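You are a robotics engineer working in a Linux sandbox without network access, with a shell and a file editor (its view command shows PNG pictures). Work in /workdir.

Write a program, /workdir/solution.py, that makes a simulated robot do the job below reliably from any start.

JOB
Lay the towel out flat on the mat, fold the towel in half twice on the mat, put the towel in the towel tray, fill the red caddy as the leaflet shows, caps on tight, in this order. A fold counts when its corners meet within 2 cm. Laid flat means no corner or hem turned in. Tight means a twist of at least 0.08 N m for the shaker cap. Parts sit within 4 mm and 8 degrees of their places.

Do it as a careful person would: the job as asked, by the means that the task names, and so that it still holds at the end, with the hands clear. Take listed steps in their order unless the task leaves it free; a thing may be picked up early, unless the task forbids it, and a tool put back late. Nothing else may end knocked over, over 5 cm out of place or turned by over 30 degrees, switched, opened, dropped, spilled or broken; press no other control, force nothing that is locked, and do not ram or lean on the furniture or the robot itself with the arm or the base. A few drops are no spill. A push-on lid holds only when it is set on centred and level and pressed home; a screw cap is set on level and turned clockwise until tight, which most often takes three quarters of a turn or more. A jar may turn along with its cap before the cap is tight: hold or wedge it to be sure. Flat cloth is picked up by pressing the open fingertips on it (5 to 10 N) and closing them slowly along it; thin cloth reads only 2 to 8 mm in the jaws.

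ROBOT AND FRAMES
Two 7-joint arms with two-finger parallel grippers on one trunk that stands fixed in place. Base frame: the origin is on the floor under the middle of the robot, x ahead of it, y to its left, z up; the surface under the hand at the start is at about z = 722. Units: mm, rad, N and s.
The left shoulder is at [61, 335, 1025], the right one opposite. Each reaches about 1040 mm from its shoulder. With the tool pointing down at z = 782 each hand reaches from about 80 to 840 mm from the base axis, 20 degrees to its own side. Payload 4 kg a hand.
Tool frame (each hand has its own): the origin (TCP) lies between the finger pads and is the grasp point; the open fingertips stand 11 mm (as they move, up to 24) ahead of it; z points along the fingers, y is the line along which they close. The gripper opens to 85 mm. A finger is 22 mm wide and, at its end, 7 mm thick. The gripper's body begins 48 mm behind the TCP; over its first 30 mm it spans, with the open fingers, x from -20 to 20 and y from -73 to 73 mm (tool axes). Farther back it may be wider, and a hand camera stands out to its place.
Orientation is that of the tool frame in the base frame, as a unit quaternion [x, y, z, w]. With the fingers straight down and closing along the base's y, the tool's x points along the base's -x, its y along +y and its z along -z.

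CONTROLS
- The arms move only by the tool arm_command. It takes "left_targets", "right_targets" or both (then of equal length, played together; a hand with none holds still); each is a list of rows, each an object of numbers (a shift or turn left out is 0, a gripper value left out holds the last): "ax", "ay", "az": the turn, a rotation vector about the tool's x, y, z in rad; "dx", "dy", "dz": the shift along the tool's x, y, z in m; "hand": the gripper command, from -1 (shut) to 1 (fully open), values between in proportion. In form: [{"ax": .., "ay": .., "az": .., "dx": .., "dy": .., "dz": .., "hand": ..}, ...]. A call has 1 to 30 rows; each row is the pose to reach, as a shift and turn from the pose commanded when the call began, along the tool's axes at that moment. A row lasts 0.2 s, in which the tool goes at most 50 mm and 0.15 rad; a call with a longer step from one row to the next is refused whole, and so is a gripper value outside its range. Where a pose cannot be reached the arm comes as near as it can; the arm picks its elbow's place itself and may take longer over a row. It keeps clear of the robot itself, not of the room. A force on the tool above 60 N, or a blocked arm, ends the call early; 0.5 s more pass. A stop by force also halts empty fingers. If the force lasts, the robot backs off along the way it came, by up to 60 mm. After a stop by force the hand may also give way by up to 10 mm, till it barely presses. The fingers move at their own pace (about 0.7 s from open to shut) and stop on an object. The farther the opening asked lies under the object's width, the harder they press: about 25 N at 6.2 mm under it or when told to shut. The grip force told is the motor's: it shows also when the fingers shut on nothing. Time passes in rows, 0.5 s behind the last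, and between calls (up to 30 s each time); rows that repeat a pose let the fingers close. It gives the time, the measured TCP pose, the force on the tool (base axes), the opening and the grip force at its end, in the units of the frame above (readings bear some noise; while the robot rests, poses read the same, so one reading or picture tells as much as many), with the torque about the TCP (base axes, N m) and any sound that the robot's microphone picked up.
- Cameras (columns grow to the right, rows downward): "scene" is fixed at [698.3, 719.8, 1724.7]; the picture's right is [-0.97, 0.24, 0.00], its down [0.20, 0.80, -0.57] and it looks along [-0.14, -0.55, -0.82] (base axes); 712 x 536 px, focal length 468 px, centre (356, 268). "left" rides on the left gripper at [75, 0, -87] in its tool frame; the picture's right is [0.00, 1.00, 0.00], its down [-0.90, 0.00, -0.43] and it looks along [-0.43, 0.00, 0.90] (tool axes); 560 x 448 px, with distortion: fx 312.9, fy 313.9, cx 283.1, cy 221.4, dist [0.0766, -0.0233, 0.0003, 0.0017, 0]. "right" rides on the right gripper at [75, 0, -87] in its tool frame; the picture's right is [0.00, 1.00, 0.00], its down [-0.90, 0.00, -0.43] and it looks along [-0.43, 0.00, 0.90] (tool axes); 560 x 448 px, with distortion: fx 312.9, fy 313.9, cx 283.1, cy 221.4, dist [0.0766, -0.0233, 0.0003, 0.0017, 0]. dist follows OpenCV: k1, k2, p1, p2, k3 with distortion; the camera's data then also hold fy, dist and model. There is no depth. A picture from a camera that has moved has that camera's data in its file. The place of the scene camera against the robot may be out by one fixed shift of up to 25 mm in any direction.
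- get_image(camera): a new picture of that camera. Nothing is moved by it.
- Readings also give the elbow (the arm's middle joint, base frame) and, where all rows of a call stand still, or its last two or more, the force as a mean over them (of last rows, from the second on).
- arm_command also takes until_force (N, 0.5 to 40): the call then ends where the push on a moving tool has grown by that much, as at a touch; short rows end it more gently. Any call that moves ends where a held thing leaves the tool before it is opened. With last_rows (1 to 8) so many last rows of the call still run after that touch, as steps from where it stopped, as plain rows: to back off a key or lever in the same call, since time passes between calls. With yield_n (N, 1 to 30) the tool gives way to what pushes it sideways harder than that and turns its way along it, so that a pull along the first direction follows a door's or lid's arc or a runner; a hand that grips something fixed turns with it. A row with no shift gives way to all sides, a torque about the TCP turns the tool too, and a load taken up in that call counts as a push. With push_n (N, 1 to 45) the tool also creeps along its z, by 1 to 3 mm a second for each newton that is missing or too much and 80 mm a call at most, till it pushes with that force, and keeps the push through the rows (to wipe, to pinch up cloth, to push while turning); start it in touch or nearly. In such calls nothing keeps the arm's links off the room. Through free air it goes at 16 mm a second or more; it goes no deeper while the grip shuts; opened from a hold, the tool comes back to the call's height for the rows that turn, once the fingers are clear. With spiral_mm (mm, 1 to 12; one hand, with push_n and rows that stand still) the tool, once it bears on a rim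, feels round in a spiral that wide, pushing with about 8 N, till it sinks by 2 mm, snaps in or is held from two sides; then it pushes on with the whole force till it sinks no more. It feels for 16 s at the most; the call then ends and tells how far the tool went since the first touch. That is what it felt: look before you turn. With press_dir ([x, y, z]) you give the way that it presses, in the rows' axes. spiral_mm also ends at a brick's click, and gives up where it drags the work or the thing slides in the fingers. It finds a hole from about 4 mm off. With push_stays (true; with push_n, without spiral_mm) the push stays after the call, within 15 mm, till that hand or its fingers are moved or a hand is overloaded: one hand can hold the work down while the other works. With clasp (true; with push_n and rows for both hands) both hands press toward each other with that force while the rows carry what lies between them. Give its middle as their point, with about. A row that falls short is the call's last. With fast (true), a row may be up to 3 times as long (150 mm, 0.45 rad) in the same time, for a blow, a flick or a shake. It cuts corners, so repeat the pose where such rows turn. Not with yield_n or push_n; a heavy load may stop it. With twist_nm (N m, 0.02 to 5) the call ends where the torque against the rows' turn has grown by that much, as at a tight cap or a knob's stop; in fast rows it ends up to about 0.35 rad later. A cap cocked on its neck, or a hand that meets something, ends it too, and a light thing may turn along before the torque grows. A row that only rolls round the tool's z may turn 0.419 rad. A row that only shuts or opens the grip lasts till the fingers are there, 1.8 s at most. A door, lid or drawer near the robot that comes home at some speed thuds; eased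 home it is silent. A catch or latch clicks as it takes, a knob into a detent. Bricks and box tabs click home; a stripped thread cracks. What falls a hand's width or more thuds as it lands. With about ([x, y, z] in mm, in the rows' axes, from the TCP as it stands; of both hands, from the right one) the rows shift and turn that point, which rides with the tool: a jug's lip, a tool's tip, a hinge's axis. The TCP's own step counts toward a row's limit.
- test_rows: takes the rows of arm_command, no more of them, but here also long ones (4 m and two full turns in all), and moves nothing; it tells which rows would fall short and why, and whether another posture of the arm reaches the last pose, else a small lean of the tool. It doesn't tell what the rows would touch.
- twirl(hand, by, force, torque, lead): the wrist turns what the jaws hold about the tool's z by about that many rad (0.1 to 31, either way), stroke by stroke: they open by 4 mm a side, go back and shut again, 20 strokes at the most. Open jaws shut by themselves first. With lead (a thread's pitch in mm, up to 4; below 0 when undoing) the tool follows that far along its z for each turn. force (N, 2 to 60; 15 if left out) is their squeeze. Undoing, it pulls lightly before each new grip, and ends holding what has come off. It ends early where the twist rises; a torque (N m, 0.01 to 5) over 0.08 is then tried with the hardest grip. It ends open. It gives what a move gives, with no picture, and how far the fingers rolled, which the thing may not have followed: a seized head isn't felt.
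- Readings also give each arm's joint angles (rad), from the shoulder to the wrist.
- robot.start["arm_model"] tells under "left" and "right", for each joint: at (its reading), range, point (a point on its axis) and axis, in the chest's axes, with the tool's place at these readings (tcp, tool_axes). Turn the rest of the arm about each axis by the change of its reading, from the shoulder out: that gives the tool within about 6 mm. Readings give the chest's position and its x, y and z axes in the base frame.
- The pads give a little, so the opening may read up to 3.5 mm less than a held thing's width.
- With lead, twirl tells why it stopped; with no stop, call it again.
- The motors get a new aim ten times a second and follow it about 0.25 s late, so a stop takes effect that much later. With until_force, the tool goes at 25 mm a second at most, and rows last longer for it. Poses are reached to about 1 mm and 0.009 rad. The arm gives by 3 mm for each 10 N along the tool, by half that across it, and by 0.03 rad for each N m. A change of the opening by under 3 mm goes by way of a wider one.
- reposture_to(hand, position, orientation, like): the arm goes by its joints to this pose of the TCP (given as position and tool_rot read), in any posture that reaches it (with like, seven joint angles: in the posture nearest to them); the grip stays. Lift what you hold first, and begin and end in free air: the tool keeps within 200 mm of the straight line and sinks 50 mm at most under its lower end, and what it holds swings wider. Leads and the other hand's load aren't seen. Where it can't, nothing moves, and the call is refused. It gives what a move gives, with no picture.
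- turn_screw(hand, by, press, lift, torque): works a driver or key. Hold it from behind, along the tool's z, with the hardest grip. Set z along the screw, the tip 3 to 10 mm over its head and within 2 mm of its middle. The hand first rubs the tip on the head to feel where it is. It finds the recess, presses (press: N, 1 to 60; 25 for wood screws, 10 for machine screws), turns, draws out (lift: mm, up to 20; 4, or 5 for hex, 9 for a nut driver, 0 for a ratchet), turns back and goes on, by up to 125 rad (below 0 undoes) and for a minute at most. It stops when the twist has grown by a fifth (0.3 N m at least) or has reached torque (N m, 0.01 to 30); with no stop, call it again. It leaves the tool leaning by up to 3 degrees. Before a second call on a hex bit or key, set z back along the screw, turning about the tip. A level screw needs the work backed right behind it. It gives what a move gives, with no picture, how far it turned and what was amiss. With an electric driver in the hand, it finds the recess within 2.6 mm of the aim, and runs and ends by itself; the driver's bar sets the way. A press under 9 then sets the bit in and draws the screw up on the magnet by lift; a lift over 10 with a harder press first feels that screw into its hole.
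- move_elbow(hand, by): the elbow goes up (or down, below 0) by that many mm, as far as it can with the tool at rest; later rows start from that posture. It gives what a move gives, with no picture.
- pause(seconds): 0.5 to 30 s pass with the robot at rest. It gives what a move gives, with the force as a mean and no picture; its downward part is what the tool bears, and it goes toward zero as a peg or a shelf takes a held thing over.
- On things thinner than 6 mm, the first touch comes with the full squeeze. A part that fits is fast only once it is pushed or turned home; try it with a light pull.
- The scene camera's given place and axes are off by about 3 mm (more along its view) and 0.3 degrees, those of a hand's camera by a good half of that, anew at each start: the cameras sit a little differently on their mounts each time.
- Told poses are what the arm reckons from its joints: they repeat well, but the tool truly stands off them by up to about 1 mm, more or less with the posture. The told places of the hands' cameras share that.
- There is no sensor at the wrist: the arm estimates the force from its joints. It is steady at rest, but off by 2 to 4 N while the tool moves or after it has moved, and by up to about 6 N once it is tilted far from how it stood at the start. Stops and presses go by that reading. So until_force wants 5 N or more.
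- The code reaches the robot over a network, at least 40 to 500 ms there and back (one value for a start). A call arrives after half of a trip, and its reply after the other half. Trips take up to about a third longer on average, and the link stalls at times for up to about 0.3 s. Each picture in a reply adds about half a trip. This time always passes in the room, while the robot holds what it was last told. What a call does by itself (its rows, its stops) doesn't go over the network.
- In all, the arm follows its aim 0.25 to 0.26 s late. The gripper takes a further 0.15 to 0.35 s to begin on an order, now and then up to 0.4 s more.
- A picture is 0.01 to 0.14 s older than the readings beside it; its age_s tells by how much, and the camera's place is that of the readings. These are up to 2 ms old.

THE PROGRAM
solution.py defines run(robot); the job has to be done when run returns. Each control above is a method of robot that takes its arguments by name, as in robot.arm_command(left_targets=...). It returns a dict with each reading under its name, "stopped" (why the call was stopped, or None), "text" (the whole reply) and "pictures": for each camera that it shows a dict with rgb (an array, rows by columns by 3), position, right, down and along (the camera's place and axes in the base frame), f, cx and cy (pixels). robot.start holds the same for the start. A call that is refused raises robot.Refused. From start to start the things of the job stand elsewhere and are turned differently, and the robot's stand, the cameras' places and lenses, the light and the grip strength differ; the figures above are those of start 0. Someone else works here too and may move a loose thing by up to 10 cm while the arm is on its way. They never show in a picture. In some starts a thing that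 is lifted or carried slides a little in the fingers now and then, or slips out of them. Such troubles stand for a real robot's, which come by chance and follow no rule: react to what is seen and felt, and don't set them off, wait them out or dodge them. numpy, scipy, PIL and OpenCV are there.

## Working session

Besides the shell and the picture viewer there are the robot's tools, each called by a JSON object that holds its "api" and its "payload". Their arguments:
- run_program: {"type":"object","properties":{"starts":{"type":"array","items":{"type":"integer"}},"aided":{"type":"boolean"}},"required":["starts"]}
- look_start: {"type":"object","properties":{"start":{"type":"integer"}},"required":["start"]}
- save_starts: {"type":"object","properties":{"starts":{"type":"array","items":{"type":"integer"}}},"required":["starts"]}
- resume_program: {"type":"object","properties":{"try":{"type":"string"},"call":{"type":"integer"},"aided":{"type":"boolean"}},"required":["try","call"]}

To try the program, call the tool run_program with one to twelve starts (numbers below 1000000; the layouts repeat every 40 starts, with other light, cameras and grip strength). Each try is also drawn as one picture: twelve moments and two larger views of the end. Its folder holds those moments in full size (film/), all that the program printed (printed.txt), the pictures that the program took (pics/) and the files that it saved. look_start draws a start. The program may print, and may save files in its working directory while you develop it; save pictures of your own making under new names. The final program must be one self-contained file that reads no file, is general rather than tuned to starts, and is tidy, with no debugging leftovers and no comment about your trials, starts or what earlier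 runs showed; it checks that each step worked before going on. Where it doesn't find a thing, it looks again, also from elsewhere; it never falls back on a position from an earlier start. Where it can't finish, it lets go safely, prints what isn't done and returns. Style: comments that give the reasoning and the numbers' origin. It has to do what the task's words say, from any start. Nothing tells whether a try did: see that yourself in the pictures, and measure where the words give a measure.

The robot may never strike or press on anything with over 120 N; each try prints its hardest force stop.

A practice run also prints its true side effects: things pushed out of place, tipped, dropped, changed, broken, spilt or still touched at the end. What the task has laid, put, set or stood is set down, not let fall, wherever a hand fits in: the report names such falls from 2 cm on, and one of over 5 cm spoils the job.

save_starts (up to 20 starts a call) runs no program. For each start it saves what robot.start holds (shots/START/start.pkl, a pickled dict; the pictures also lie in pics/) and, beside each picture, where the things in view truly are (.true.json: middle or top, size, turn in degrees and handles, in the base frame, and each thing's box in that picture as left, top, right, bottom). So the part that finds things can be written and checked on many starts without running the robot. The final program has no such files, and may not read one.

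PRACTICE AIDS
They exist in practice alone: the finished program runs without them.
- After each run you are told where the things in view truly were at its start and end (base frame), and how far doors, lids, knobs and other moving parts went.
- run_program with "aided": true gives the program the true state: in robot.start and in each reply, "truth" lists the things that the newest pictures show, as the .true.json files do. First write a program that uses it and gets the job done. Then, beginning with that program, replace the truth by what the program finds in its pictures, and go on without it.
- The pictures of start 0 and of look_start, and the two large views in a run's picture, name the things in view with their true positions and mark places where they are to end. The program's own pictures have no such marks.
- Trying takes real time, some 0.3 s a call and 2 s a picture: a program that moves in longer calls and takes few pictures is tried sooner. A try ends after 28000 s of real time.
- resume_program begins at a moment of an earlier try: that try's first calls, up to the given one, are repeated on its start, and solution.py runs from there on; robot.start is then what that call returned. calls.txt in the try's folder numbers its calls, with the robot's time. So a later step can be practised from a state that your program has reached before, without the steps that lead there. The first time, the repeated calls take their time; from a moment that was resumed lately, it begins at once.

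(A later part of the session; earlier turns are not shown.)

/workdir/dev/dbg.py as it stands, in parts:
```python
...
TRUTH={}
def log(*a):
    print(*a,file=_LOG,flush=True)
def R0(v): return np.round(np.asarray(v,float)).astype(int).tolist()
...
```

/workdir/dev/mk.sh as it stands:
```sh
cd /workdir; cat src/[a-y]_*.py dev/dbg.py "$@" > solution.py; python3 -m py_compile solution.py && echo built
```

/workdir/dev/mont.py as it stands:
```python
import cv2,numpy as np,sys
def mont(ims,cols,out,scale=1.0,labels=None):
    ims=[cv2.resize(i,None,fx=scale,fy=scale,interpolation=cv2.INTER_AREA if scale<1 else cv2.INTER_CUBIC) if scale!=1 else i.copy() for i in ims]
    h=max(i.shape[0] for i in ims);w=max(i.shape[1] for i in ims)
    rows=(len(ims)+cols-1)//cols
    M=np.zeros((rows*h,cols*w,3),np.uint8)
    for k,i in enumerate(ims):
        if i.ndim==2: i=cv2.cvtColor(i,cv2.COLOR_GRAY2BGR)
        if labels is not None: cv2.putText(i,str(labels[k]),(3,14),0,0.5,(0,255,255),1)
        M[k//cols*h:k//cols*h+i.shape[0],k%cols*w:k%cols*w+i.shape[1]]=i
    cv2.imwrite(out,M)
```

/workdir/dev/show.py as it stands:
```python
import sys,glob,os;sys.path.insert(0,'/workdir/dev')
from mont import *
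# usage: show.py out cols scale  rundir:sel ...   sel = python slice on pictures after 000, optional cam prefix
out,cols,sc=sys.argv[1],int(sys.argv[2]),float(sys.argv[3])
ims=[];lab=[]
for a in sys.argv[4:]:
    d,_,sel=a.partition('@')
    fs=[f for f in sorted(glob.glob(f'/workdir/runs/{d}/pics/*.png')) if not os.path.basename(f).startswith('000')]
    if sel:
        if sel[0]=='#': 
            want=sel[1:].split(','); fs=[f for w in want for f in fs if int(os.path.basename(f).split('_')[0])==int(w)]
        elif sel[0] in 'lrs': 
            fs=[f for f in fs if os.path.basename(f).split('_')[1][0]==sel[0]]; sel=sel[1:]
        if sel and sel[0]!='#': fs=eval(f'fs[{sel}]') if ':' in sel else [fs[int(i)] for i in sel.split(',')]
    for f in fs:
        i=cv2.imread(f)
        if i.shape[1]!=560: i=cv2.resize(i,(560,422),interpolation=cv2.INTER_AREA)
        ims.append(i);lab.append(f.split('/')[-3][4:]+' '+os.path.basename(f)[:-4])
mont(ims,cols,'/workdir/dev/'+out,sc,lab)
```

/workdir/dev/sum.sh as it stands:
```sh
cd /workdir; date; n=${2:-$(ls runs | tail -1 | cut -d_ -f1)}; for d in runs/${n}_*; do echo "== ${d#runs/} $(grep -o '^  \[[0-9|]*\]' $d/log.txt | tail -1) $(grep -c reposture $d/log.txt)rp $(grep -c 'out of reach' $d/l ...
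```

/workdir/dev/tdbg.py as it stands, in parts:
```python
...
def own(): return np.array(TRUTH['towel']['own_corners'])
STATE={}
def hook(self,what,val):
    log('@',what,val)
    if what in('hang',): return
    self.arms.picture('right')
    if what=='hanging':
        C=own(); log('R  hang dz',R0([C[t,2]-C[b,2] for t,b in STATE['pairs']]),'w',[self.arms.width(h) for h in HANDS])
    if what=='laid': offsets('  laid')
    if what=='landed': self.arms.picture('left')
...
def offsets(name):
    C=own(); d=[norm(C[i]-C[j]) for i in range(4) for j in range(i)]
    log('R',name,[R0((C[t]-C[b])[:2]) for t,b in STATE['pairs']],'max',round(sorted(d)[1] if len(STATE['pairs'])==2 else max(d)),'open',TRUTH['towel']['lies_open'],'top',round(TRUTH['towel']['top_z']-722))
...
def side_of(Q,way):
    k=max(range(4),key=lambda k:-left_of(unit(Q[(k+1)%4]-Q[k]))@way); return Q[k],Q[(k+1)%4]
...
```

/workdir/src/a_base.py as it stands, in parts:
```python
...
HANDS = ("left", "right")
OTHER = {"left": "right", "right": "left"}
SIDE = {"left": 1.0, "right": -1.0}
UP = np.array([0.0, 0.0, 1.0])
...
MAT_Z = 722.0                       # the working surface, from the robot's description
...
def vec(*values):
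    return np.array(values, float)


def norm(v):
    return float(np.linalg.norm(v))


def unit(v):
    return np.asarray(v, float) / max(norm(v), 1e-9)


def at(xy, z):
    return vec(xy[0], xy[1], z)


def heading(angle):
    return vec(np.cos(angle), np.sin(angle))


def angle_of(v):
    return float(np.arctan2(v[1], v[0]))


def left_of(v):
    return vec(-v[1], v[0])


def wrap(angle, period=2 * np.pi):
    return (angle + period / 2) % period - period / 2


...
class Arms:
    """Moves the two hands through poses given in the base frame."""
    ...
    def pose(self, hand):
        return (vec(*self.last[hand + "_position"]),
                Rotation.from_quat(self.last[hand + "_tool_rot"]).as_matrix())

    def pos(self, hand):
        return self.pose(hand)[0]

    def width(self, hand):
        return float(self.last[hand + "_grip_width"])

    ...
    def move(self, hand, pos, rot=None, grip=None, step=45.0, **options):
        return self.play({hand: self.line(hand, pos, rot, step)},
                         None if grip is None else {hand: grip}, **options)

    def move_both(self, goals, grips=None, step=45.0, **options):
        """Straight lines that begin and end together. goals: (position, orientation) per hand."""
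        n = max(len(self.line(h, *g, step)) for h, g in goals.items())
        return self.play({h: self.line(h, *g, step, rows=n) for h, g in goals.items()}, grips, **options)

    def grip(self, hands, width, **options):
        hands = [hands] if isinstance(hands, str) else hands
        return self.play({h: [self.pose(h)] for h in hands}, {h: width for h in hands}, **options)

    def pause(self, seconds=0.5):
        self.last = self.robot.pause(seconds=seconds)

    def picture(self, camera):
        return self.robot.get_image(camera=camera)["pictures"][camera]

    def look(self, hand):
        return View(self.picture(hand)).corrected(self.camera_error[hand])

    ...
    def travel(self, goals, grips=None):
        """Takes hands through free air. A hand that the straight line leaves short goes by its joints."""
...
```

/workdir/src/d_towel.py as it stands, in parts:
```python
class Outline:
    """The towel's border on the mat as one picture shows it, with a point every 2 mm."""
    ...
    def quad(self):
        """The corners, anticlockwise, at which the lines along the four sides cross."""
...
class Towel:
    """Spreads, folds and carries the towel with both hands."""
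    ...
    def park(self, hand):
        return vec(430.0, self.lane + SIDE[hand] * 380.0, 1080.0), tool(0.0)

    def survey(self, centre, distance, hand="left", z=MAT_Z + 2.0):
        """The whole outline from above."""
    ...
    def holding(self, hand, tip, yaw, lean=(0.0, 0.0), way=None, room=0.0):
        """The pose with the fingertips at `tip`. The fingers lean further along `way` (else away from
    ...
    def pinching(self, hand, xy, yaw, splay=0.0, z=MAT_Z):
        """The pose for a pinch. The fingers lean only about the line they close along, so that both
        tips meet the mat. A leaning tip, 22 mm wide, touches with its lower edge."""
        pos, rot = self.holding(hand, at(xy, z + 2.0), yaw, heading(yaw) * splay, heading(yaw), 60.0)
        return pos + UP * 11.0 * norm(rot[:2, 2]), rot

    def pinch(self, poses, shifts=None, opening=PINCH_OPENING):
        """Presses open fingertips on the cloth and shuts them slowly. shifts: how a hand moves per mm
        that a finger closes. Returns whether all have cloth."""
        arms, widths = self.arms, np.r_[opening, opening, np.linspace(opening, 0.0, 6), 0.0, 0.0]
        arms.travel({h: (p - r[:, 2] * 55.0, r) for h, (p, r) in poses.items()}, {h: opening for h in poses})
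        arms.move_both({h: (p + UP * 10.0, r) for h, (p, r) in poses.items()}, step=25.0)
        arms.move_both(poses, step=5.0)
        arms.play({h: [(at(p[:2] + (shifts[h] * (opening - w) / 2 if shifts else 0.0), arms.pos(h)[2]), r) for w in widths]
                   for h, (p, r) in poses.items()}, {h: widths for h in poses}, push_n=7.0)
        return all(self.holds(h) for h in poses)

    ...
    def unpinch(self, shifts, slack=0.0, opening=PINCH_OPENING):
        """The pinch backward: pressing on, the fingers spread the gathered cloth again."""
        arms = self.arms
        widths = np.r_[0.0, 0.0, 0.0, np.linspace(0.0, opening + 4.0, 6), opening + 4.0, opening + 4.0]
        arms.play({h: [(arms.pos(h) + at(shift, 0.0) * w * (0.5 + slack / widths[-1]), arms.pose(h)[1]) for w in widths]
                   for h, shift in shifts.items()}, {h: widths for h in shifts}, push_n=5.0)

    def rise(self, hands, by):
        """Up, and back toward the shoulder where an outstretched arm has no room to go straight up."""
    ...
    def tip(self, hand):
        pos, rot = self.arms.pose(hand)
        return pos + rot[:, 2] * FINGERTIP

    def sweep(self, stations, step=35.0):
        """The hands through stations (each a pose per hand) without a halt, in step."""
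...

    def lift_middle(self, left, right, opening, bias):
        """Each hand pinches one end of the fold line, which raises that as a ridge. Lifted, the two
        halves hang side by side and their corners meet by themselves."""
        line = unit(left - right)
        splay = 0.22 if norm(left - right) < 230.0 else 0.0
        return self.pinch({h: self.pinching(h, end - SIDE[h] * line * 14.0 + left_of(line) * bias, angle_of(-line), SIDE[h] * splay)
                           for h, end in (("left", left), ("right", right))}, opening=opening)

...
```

View /workdir/dev/a.png

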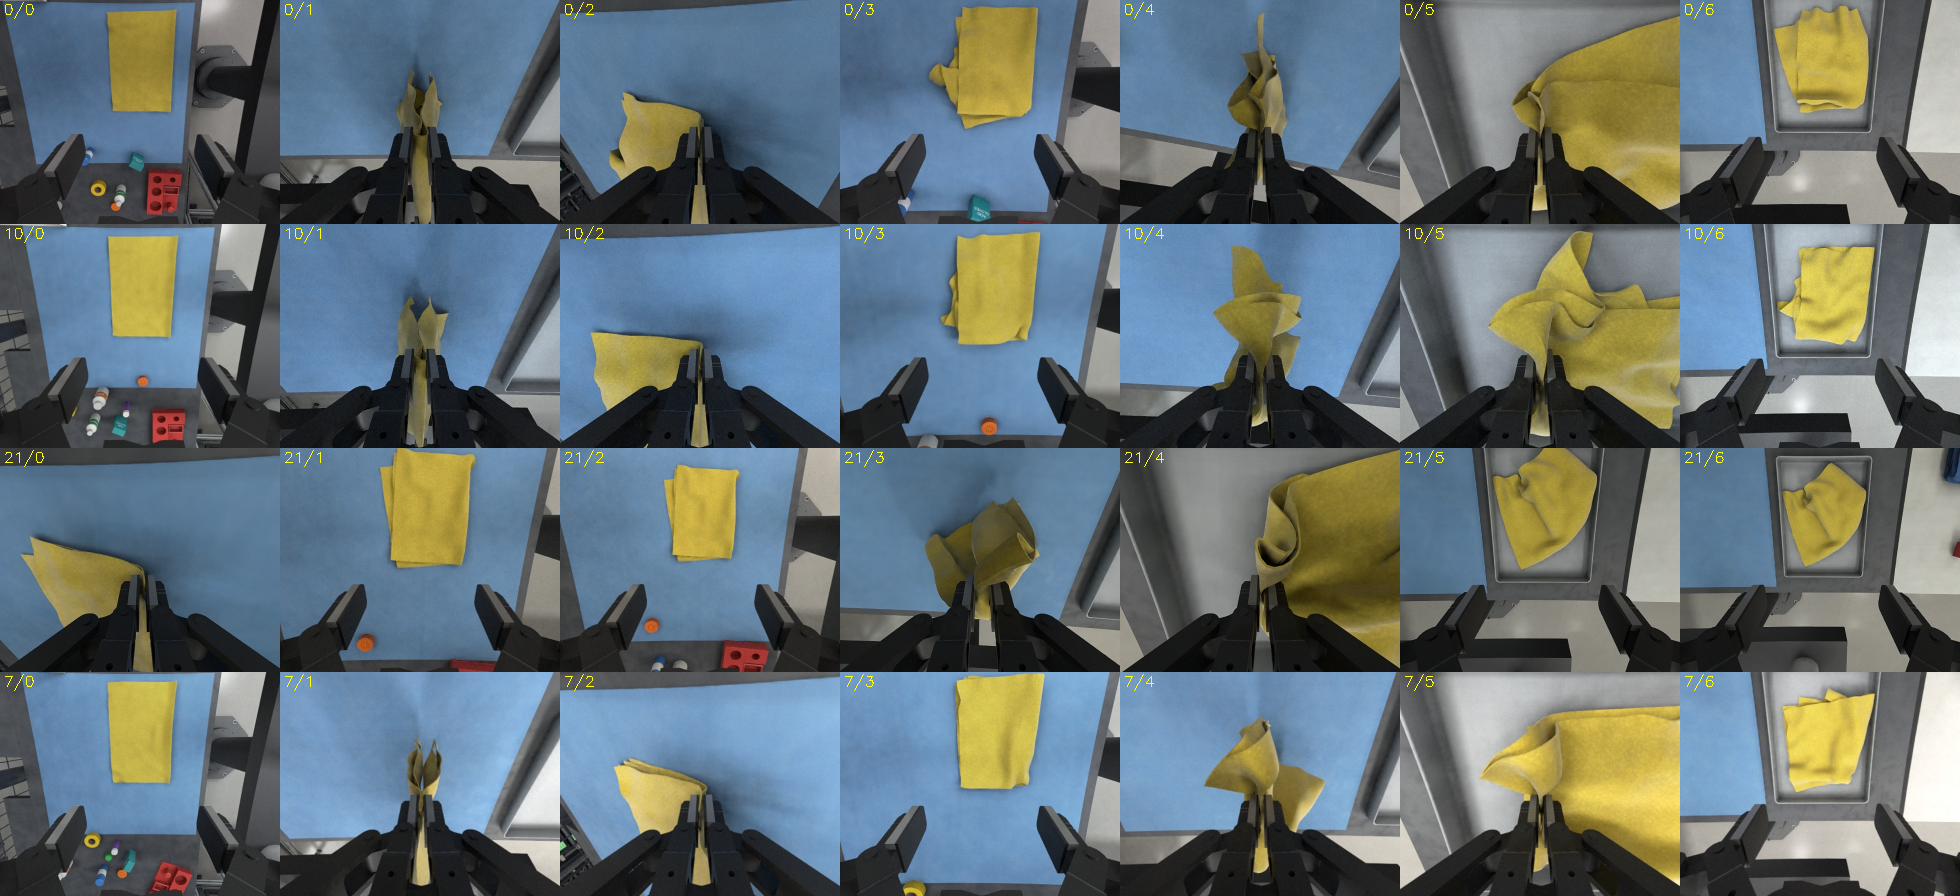

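```bash
cd /workdir && awk '$0~/ (32[0-9]|31[89])\.[0-9]/' runs/022_start0/calls.txt | cut -c1-120 | head; sed -n '1,3p' runs/022_start0/calls.txt | cut -c1-150; grep -B3 'R fold1' runs/022_start0/log.txt | cut -c1-200; grep -B3 'R fold2' runs/022_start7/log.txt | cut -c1-200;  grep -n get_image runs/022_start7/calls.txt | tail -5; grep -n get_image runs/022_start0/calls.txt | tail -9
```

```text
135 319.9 s reposture_to
136 321.9 s arm_command
137 322.3 s get_image
138 323.9 s arm_command
139 324.2 s get_image
140 326.0 s arm_command
141 326.4 s get_image
1 5.6 s arm_command
2 5.9 s get_image
3 6.5 s get_image
  pic 33 left T [[627,62,723],[628,-232,723],[631,-231,727],[630,59,727]] 0.52 734.0
  [326|731] n2 l [532,-22,1145]>[532,-22,1144] w85.1 F[0,0,0] r [430,-462,1080]>[430,-462,1080] w85.1 F[-2,1,0]  
  pic 34 left T [[627,62,723],[628,-232,723],[631,-231,727],[630,59,727]] 0.52 734.0
R fold1 [[3, -3], [3, 1]] max 6 open 0.52 top 12
  [341|814] n2 l [411,8,863]>[410,8,863] w26.1 F[4,-2,-2] r [422,-175,873]>[422,-175,873] w26.1 F[-2,3,-1]  
  [345|817] n14 l [545,-27,945]>[546,-27,945] w85.0 F[1,-1,-2] r [430,-466,1080]>[429,-465,1081] w85.0 F[-2,2,-1]  
  pic 37 left T [[593,-178,724],[578,-186,726],[571,-189,723],[590,-179,732]] 0.25 747.0
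R fold2 [[15, 8], [12, 7], [-7, -3]] max 25 open 0.25 top 25
154:154 336.8 s get_image
159:159 345.4 s get_image
166:166 360.6 s get_image
169:169 367.5 s get_image
174:174 376.3 s get_image
137:137 322.3 s get_image
139:139 324.2 s get_image
141:141 326.4 s get_image
147:147 348.7 s get_image
150:150 357.6 s get_image
155:155 368.5 s get_image
163:163 396.0 s get_image
166:166 403.5 s get_image
171:171 413.1 s get_image
```

```bash
cd /workdir && cat >> dev/tdbg.py <<'E'
def resumed(robot):
    s=dict(robot.start); s.update(robot.pause(seconds=0.5)); s['pictures']={}
    for h in HANDS+('scene',):
        r=robot.get_image(camera=h); s['pictures'][h]=r['pictures'][h]
        for t in r.get('truth') or []: TRUTH[t['name']]=t
    robot.start=s; A=Arms(robot); return A,Towel(A,vec(*TRUTH['mat']['top'][:2]))
E
sed -i 's/def pinch(self, poses, shifts=None, opening=PINCH_OPENING):/def pinch(self, poses, shifts=None, opening=PINCH_OPENING, push=7.0):/; s/{h: widths for h in poses}, push_n=7.0)/{h: widths for h in poses}, push_n=push)/' src/d_towel.py
cat > dev/e12.py <<'E'
def body(robot):
    A,T=resumed(robot); A.travel({'left':T.park('left')})
    for y,inset,op,push,splay in [(-85,25,60,7,0.0),(-160,25,60,20,0.0),(-10,25,75,7,0.0),(-85,27,60,7,0.22),(-160,14,60,7,0.0),(-10,60,60,7,0.0)]:
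        C=own(); x=C[:,0].min()
        T.pinch({'right':T.pinching('right',vec(x-inset,y),0.0,-splay)},None,op,push); w=A.width('right')
        A.move('right',A.pos('right')+UP*25); A.pause(1.0); A.picture('right')
        log('R',(y,inset,op,push,splay),w,A.width('right'),R0(own()-C))
        A.move('right',A.pos('right')-UP*25); T.unpinch({'right':vec(0,0)},0,op); T.rise(['right'],60); A.picture('right')
E
bash dev/mk.sh dev/tdbg.py dev/e12.py
```

```text
built
```

{"api": "resume_program", "payload": {"try": "022_start0", "call": 141, "aided": true}}

```text
start 0: the program ran to its end; ended at 470 s after 72 calls; force stops 0; side effects: none; picture: runs/023_start0/film.png
truly, at the start (base frame, mm): towel middle [850.0, 152.0, 740.0], its own corners [[795.0, 213.0, 723.0], [898.0, 227.0, 723.0], [889.0, 139.0, 754.0], [771.0, 48.0, 723.0]], 30% lying open; mat top [650.0, 5.0, 722.0], turned -90.0 degrees; tray top [560.0, -390.0, 724.0], turned -90.0 degrees; spill kit caddy middle [448.0, 384.0, 736.0], turned -92.0 degrees; absorber bottle middle [869.0, 449.0, 757.0], turned 42.0 degrees; eyewash bottle middle [611.0, 376.0, 757.0], turned 120.0 degrees; bag roll middle [719.0, 213.0, 757.0], turned 67.0 degrees; test strip tube middle [697.0, 548.0, 750.0], turned -3.0 degrees; hazard tape middle [697.0, 366.0, 729.0], turned 6.0 degrees; glove pack middle [549.0, 237.0, 752.0], turned -119.0 degrees; shaker cap middle [634.0, 449.0, 727.0], turned -110.0 degrees; dust cap middle [640.0, 544.0, 730.0], turned 150.0 degrees
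truly, at the end (base frame, mm): towel middle [561.0, -81.0, 726.0], its own corners [[662.0, 44.0, 723.0], [664.0, -199.0, 725.0], [665.0, -203.0, 728.0], [652.0, 45.0, 728.0]], 47% lying open; mat top [650.0, 5.0, 722.0], turned -90.0 degrees; tray top [560.0, -390.0, 724.0], turned -90.0 degrees; spill kit caddy middle [448.0, 384.0, 736.0], turned -92.0 degrees; absorber bottle middle [869.0, 449.0, 757.0], turned 42.0 degrees; eyewash bottle middle [611.0, 376.0, 757.0], turned 120.0 degrees; bag roll middle [719.0, 213.0, 757.0], turned 67.0 degrees; test strip tube middle [697.0, 548.0, 750.0], turned -3.0 degrees; hazard tape middle [697.0, 366.0, 729.0], turned 6.0 degrees; glove pack middle [549.0, 237.0, 752.0], turned -119.0 degrees; shaker cap middle [634.0, 449.0, 727.0], turned -110.0 degrees; dust cap middle [640.0, 544.0, 730.0], turned 150.0 degrees; towel tray middle [560.0, -390.0, 735.0], turned -90.0 degrees
```

```bash
cd /workdir && bash dev/sum.sh '^R|push_n' '' 200; python3 dev/show.py a.png 6 0.55 023_start0@-12:
```

```text
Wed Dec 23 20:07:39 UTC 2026
== 023_start0   [470|861] 1rp 0oor
  [358|601] n10 r [602,-85,748]>[604,-85,748] w4.8 F[-1,-1,7] {'push_n': 7} 
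R (-85,25,60,7,0.0) 4.8 4.8 [[23,-29,0],[24,46,0],[24,46,-1],[21,-40,0]]
  [366|622] n11 r [603,-85,748]>[602,-85,742] w64.4 F[-2,-2,5] {'push_n': 5.0} 
  [379|640] n10 r [610,-160,748]>[616,-159,748] w11.2 F[-1,-2,19] {'push_n': 20} 
R (-160,25,60,20,0.0) 11.2 10.8 [[13,-20,0],[6,22,0],[5,23,-2],[12,-19,0]]
  [387|663] n11 r [614,-159,748]>[611,-160,743] w64.0 F[-1,0,4] {'push_n': 5.0} 
  [399|679] n10 r [615,-10,749]>[617,-9,748] w10.4 F[0,-1,7] {'push_n': 7} 
R (-10,25,75,7,0.0) 10.4 10.4 [[4,-44,0],[11,18,-1],[12,17,0],[-1,-35,6]]
  [408|700] n11 r [617,-9,748]>[616,-9,737] w80.0 F[-3,-1,3] {'push_n': 5.0} 
  [419|721] n10 r [629,-85,750]>[629,-84,749] w10.8 F[-2,2,7] {'push_n': 7} 
R (-85,27,60,7,0.22) 10.8 10.8 [[12,-20,0],[14,31,-1],[14,31,0],[10,-17,2]]
  [427|748] n11 r [629,-85,750]>[628,-86,743] w64.8 F[-2,-1,6] {'push_n': 5.0} 
  [439|774] n10 r [638,-160,748]>[639,-160,749] w8.7 F[-1,2,7] {'push_n': 7} 
R (-160,14,60,7,0.0) 8.7 4.8 [[-1,7,0],[4,40,14],[5,39,9],[0,7,1]]
  [448|801] n11 r [639,-160,749]>[638,-160,742] w64.0 F[-2,-1,4] {'push_n': 5.0} 
  [458|821] n10 r [592,-10,748]>[594,-8,748] w11.2 F[-2,1,6] {'push_n': 7} 
R (-10,60,60,7,0.0) 11.2 11.2 [[8,-51,0],[3,0,0],[3,1,1],[-2,-27,4]]
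  [468|858] n11 r [594,-8,748]>[593,-10,742] w64.0 F[-2,0,5] {'push_n': 5.0} 
```

View /workdir/dev/a.png

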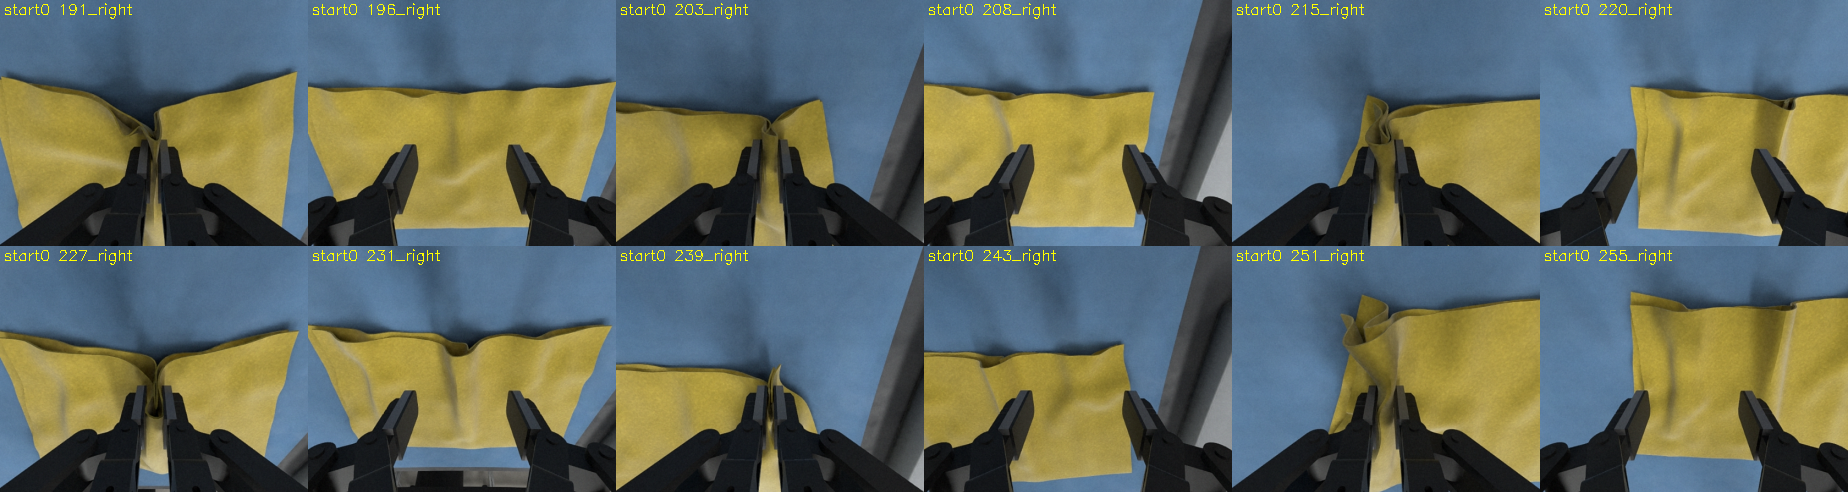

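```bash
cd /workdir && python3 - <<'E'
s=open('src/d_towel.py').read()
a=s.index('    def lift_middle')
s=s[:a]+'''    def lift_middle(self, ends, opening, inset, splay, push):
        """Each hand pinches one end of the fold line, which raises that as a ridge. Lifted, the two
        halves hang side by side and their corners meet by themselves."""
        out = {h: unit(ends[h] - ends[OTHER[h]]) for h in HANDS}
        return self.pinch({h: self.pinching(h, ends[h] - out[h] * inset, angle_of(out[h]), -splay) for h in HANDS},
                          opening=opening, push=push)

    def lay_down(self, end, way, hang, lean, splay, floor=MAT_Z, drag=45.0, clear=0.0):
        """Lifts the held edge till the towel hangs `hang` mm long, and lays it down traveling along
        `way`, so that the middle between the fingertips ends at `end`."""
        arms = self.arms
        centre = (self.tip("left") + self.tip("right"))[:2] / 2
        half = self.tip("left")[:2] - centre
        spin = wrap(angle_of(left_of(way)) - angle_of(half), np.pi)

        def station(xy, z, share=1.0, tilt=0.0):
            out = {h: heading(angle_of(half) + spin * share) * SIDE[h] for h in HANDS}
            return {h: self.holding(h, at(xy + out[h] * norm(half), z), angle_of(out[h]), -out[h] * splay - way * tilt) for h in HANDS}
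        top = floor + hang + 10.0
        self.sweep([station(centre, top + 10.0 + clear, 0.0)], 30.0)
        self.hook("hanging", 0)
        first = end - way * (hang + drag)
        self.sweep([station((centre + first) / 2, top + 30.0 + clear, 0.5), station(first, top + 15.0 + clear)], 30.0)
        self.sweep([station(first + way * 10.0, top - 10.0), station(first + way * (drag + 5.0), top - 55.0, tilt=0.3 * lean),
                    station(end - way * 55.0, floor + 45.0, tilt=0.8 * lean), station(end, floor + 14.0, tilt=lean)], 25.0)
        self.hook("laid", 0)

    def release(self, way, opening=26.0):
        """Opens a little and backs off along the fingers, so that the fold slides off them."""
        arms = self.arms
        arms.grip(HANDS, opening)
        arms.move_both({h: (arms.pos(h) - arms.pose(h)[1][:, 2] * 30.0 + at(way * 20.0, 10.0), arms.pose(h)[1]) for h in HANDS}, step=20.0)
        self.rise(HANDS, 80.0)
'''
open('src/d_towel.py','w').write(s)
E
cat >> dev/tdbg.py <<'E'
def pairs2():
    C=own(); i=np.argsort(C[:,1]); r=sorted(i[:2],key=lambda k:C[k,2]); l=sorted(i[2:],key=lambda k:C[k,2])
    STATE['pairs']=[(l[0],r[1]),(r[0],r[1]),(l[1],r[1])]
def mid(Q,w): return np.mean(side_of(Q,w),0)
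def fold2(T,Q,push=18,op=60,inset=26,splay=0.22,lean=0.6):
    pairs2()
    if not T.lift_middle({'left':mid(Q,-X),'right':mid(Q,X)},op,inset,splay,push): return
    T.lay_down(vec(Q[:,0].mean(),T.mat[1]-115),-Y,140,lean,splay); T.release(-Y)
    o=T.survey(vec(Q[:,0].mean(),T.mat[1]-45),380); Q=o.quad(); offsets('fold2'); log('R  sides',R0(np.linalg.norm(Q-np.roll(Q,1,0),axis=1)))
    return Q
def transfer(T,Q,op=50,gap=5,push=12,inset=25,splay=0.3,lean=0.5):
    a,b=side_of(Q,-X); u=unit(b-a); n=left_of(u)
    ends={'left':a+u*inset,'right':b-u*inset}; out={'left':-u,'right':u}
    if not T.pinch({h:T.pinching(h,ends[h]+n*(op/2-gap),angle_of(out[h]),-splay) for h in HANDS},{h:n for h in HANDS},op,push): return
    tray=T.mat+vec(-90,-395)
    T.lay_down(tray-X*95,-X,185,lean,splay,floor=724,drag=25,clear=20); T.release(-X)
    T.survey(tray,350,'right'); offsets('tray')
E
cat > dev/e12.py <<'E'
def body(robot):
    A,T=resumed(robot)
    Q=fold2(T,Outline(A.look('left')).quad()); transfer(T,Q)
E
bash dev/mk.sh dev/tdbg.py dev/e12.py
```

```text
built
```

{"api": "resume_program", "payload": {"try": "022_start0", "call": 141, "aided": true}}

```text
start 0: the program ran to its end; ended at 425 s after 37 calls; force stops 0; side effects: none; picture: runs/024_start0/film.png
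truly, at the start (base frame, mm): towel middle [850.0, 152.0, 740.0], its own corners [[795.0, 213.0, 723.0], [898.0, 227.0, 723.0], [889.0, 139.0, 754.0], [771.0, 48.0, 723.0]], 30% lying open; mat top [650.0, 5.0, 722.0], turned -90.0 degrees; tray top [560.0, -390.0, 724.0], turned -90.0 degrees; spill kit caddy middle [448.0, 384.0, 736.0], turned -92.0 degrees; absorber bottle middle [869.0, 449.0, 757.0], turned 42.0 degrees; eyewash bottle middle [611.0, 376.0, 757.0], turned 120.0 degrees; bag roll middle [719.0, 213.0, 757.0], turned 67.0 degrees; test strip tube middle [697.0, 548.0, 750.0], turned -3.0 degrees; hazard tape middle [697.0, 366.0, 729.0], turned 6.0 degrees; glove pack middle [549.0, 237.0, 752.0], turned -119.0 degrees; shaker cap middle [634.0, 449.0, 727.0], turned -110.0 degrees; dust cap middle [640.0, 544.0, 730.0], turned 150.0 degrees
truly, at the end (base frame, mm): towel middle [525.0, -399.0, 730.0], its own corners [[612.0, -315.0, 725.0], [628.0, -344.0, 725.0], [629.0, -361.0, 725.0], [615.0, -329.0, 728.0]], 27% lying open; mat top [650.0, 5.0, 722.0], turned -90.0 degrees; tray top [557.0, -391.0, 724.0], turned -90.0 degrees; spill kit caddy middle [448.0, 384.0, 736.0], turned -92.0 degrees; absorber bottle middle [869.0, 449.0, 757.0], turned 42.0 degrees; eyewash bottle middle [611.0, 376.0, 757.0], turned 120.0 degrees; bag roll middle [719.0, 213.0, 757.0], turned 67.0 degrees; test strip tube middle [697.0, 548.0, 750.0], turned -3.0 degrees; hazard tape middle [697.0, 366.0, 729.0], turned 6.0 degrees; glove pack middle [549.0, 237.0, 752.0], turned -119.0 degrees; shaker cap middle [634.0, 449.0, 727.0], turned -110.0 degrees; dust cap middle [640.0, 544.0, 730.0], turned 150.0 degrees; towel tray middle [557.0, -391.0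, 735.0], turned -90.0 degrees; lockout padlock middle [490.0, -743.0, 755.0], turned -8.0 degrees; pocket lamp middle [573.0, -758.0, 753.0], turned -90.0 degrees; leaflet middle [899.0, -415.0, 804.0], turned -90.0 degrees
```

```bash
cd /workdir && bash dev/sum.sh '^R|push_n|out of' '' 260; python3 dev/show.py a.png 4 0.7 024_start0@-7:
```

```text
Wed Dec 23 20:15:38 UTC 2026
== 024_start0   [414|280] 2rp 3oor
  [342|45] n10 l [456,-85,750]>[461,-91,749] w3.6 F[0,-3,17] r [612,-85,749]>[613,-85,749] w10.4 F[0,-3,18] {'push_n': 18} 
R  hang dz [-1,-3,4] w [3.6,4.4]
R   laid [[-6,12],[-5,10],[-3,11]] max 14 open 0.23 top 37
  [354|116] n3 l [453,-161,790]>[454,-154,784] w25.6 F[0,1,1] r [616,-161,789]>[616,-161,790] w26.4 F[-1,1,-1]  ['left hand out of reach,: row 3 (row 3: joint 4 at its end (1 is at the shoulder); short by 9.0 mm and 0.0 rad)']
R fold2 [[-6,12],[-5,10],[-3,11]] max 14 open 0.26 top 20
R  sides [201,150,200,149]
  [389|179] n10 l [477,-4,751]>[478,-9,752] w7.6 F[-2,0,17] r [481,-117,750]>[482,-114,751] w6.5 F[-4,-1,19] {'push_n': 12} 
R  hang dz [25,9,27] w [4.0,4.0]
R   laid [[-17,47],[-1,18],[-13,34]] max 50 open 0.24 top 46
  [411|277] n37 r [503,-391,974]>[442,-436,900] w85.1 F[-2,-1,1] l [430,292,1080]>[411,-155,921] w84.7 F[0,-1,2]  ["left hand out of reach,: row 10 (row 10: the arm would meet the robot's body; short by 17.0 mm and 0.122 rad)"]
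  [414|280] n28 l [430,292,1080]>[411,-155,921] w84.7 F[-1,0,1]  ["left hand out of reach,: row 1 (row 1: the arm would meet the robot's body; short by 17.0 mm and 0.122 rad)"]
R tray [[-17,46],[-1,17],[-14,32]] max 49 open 0.27 top 29
```

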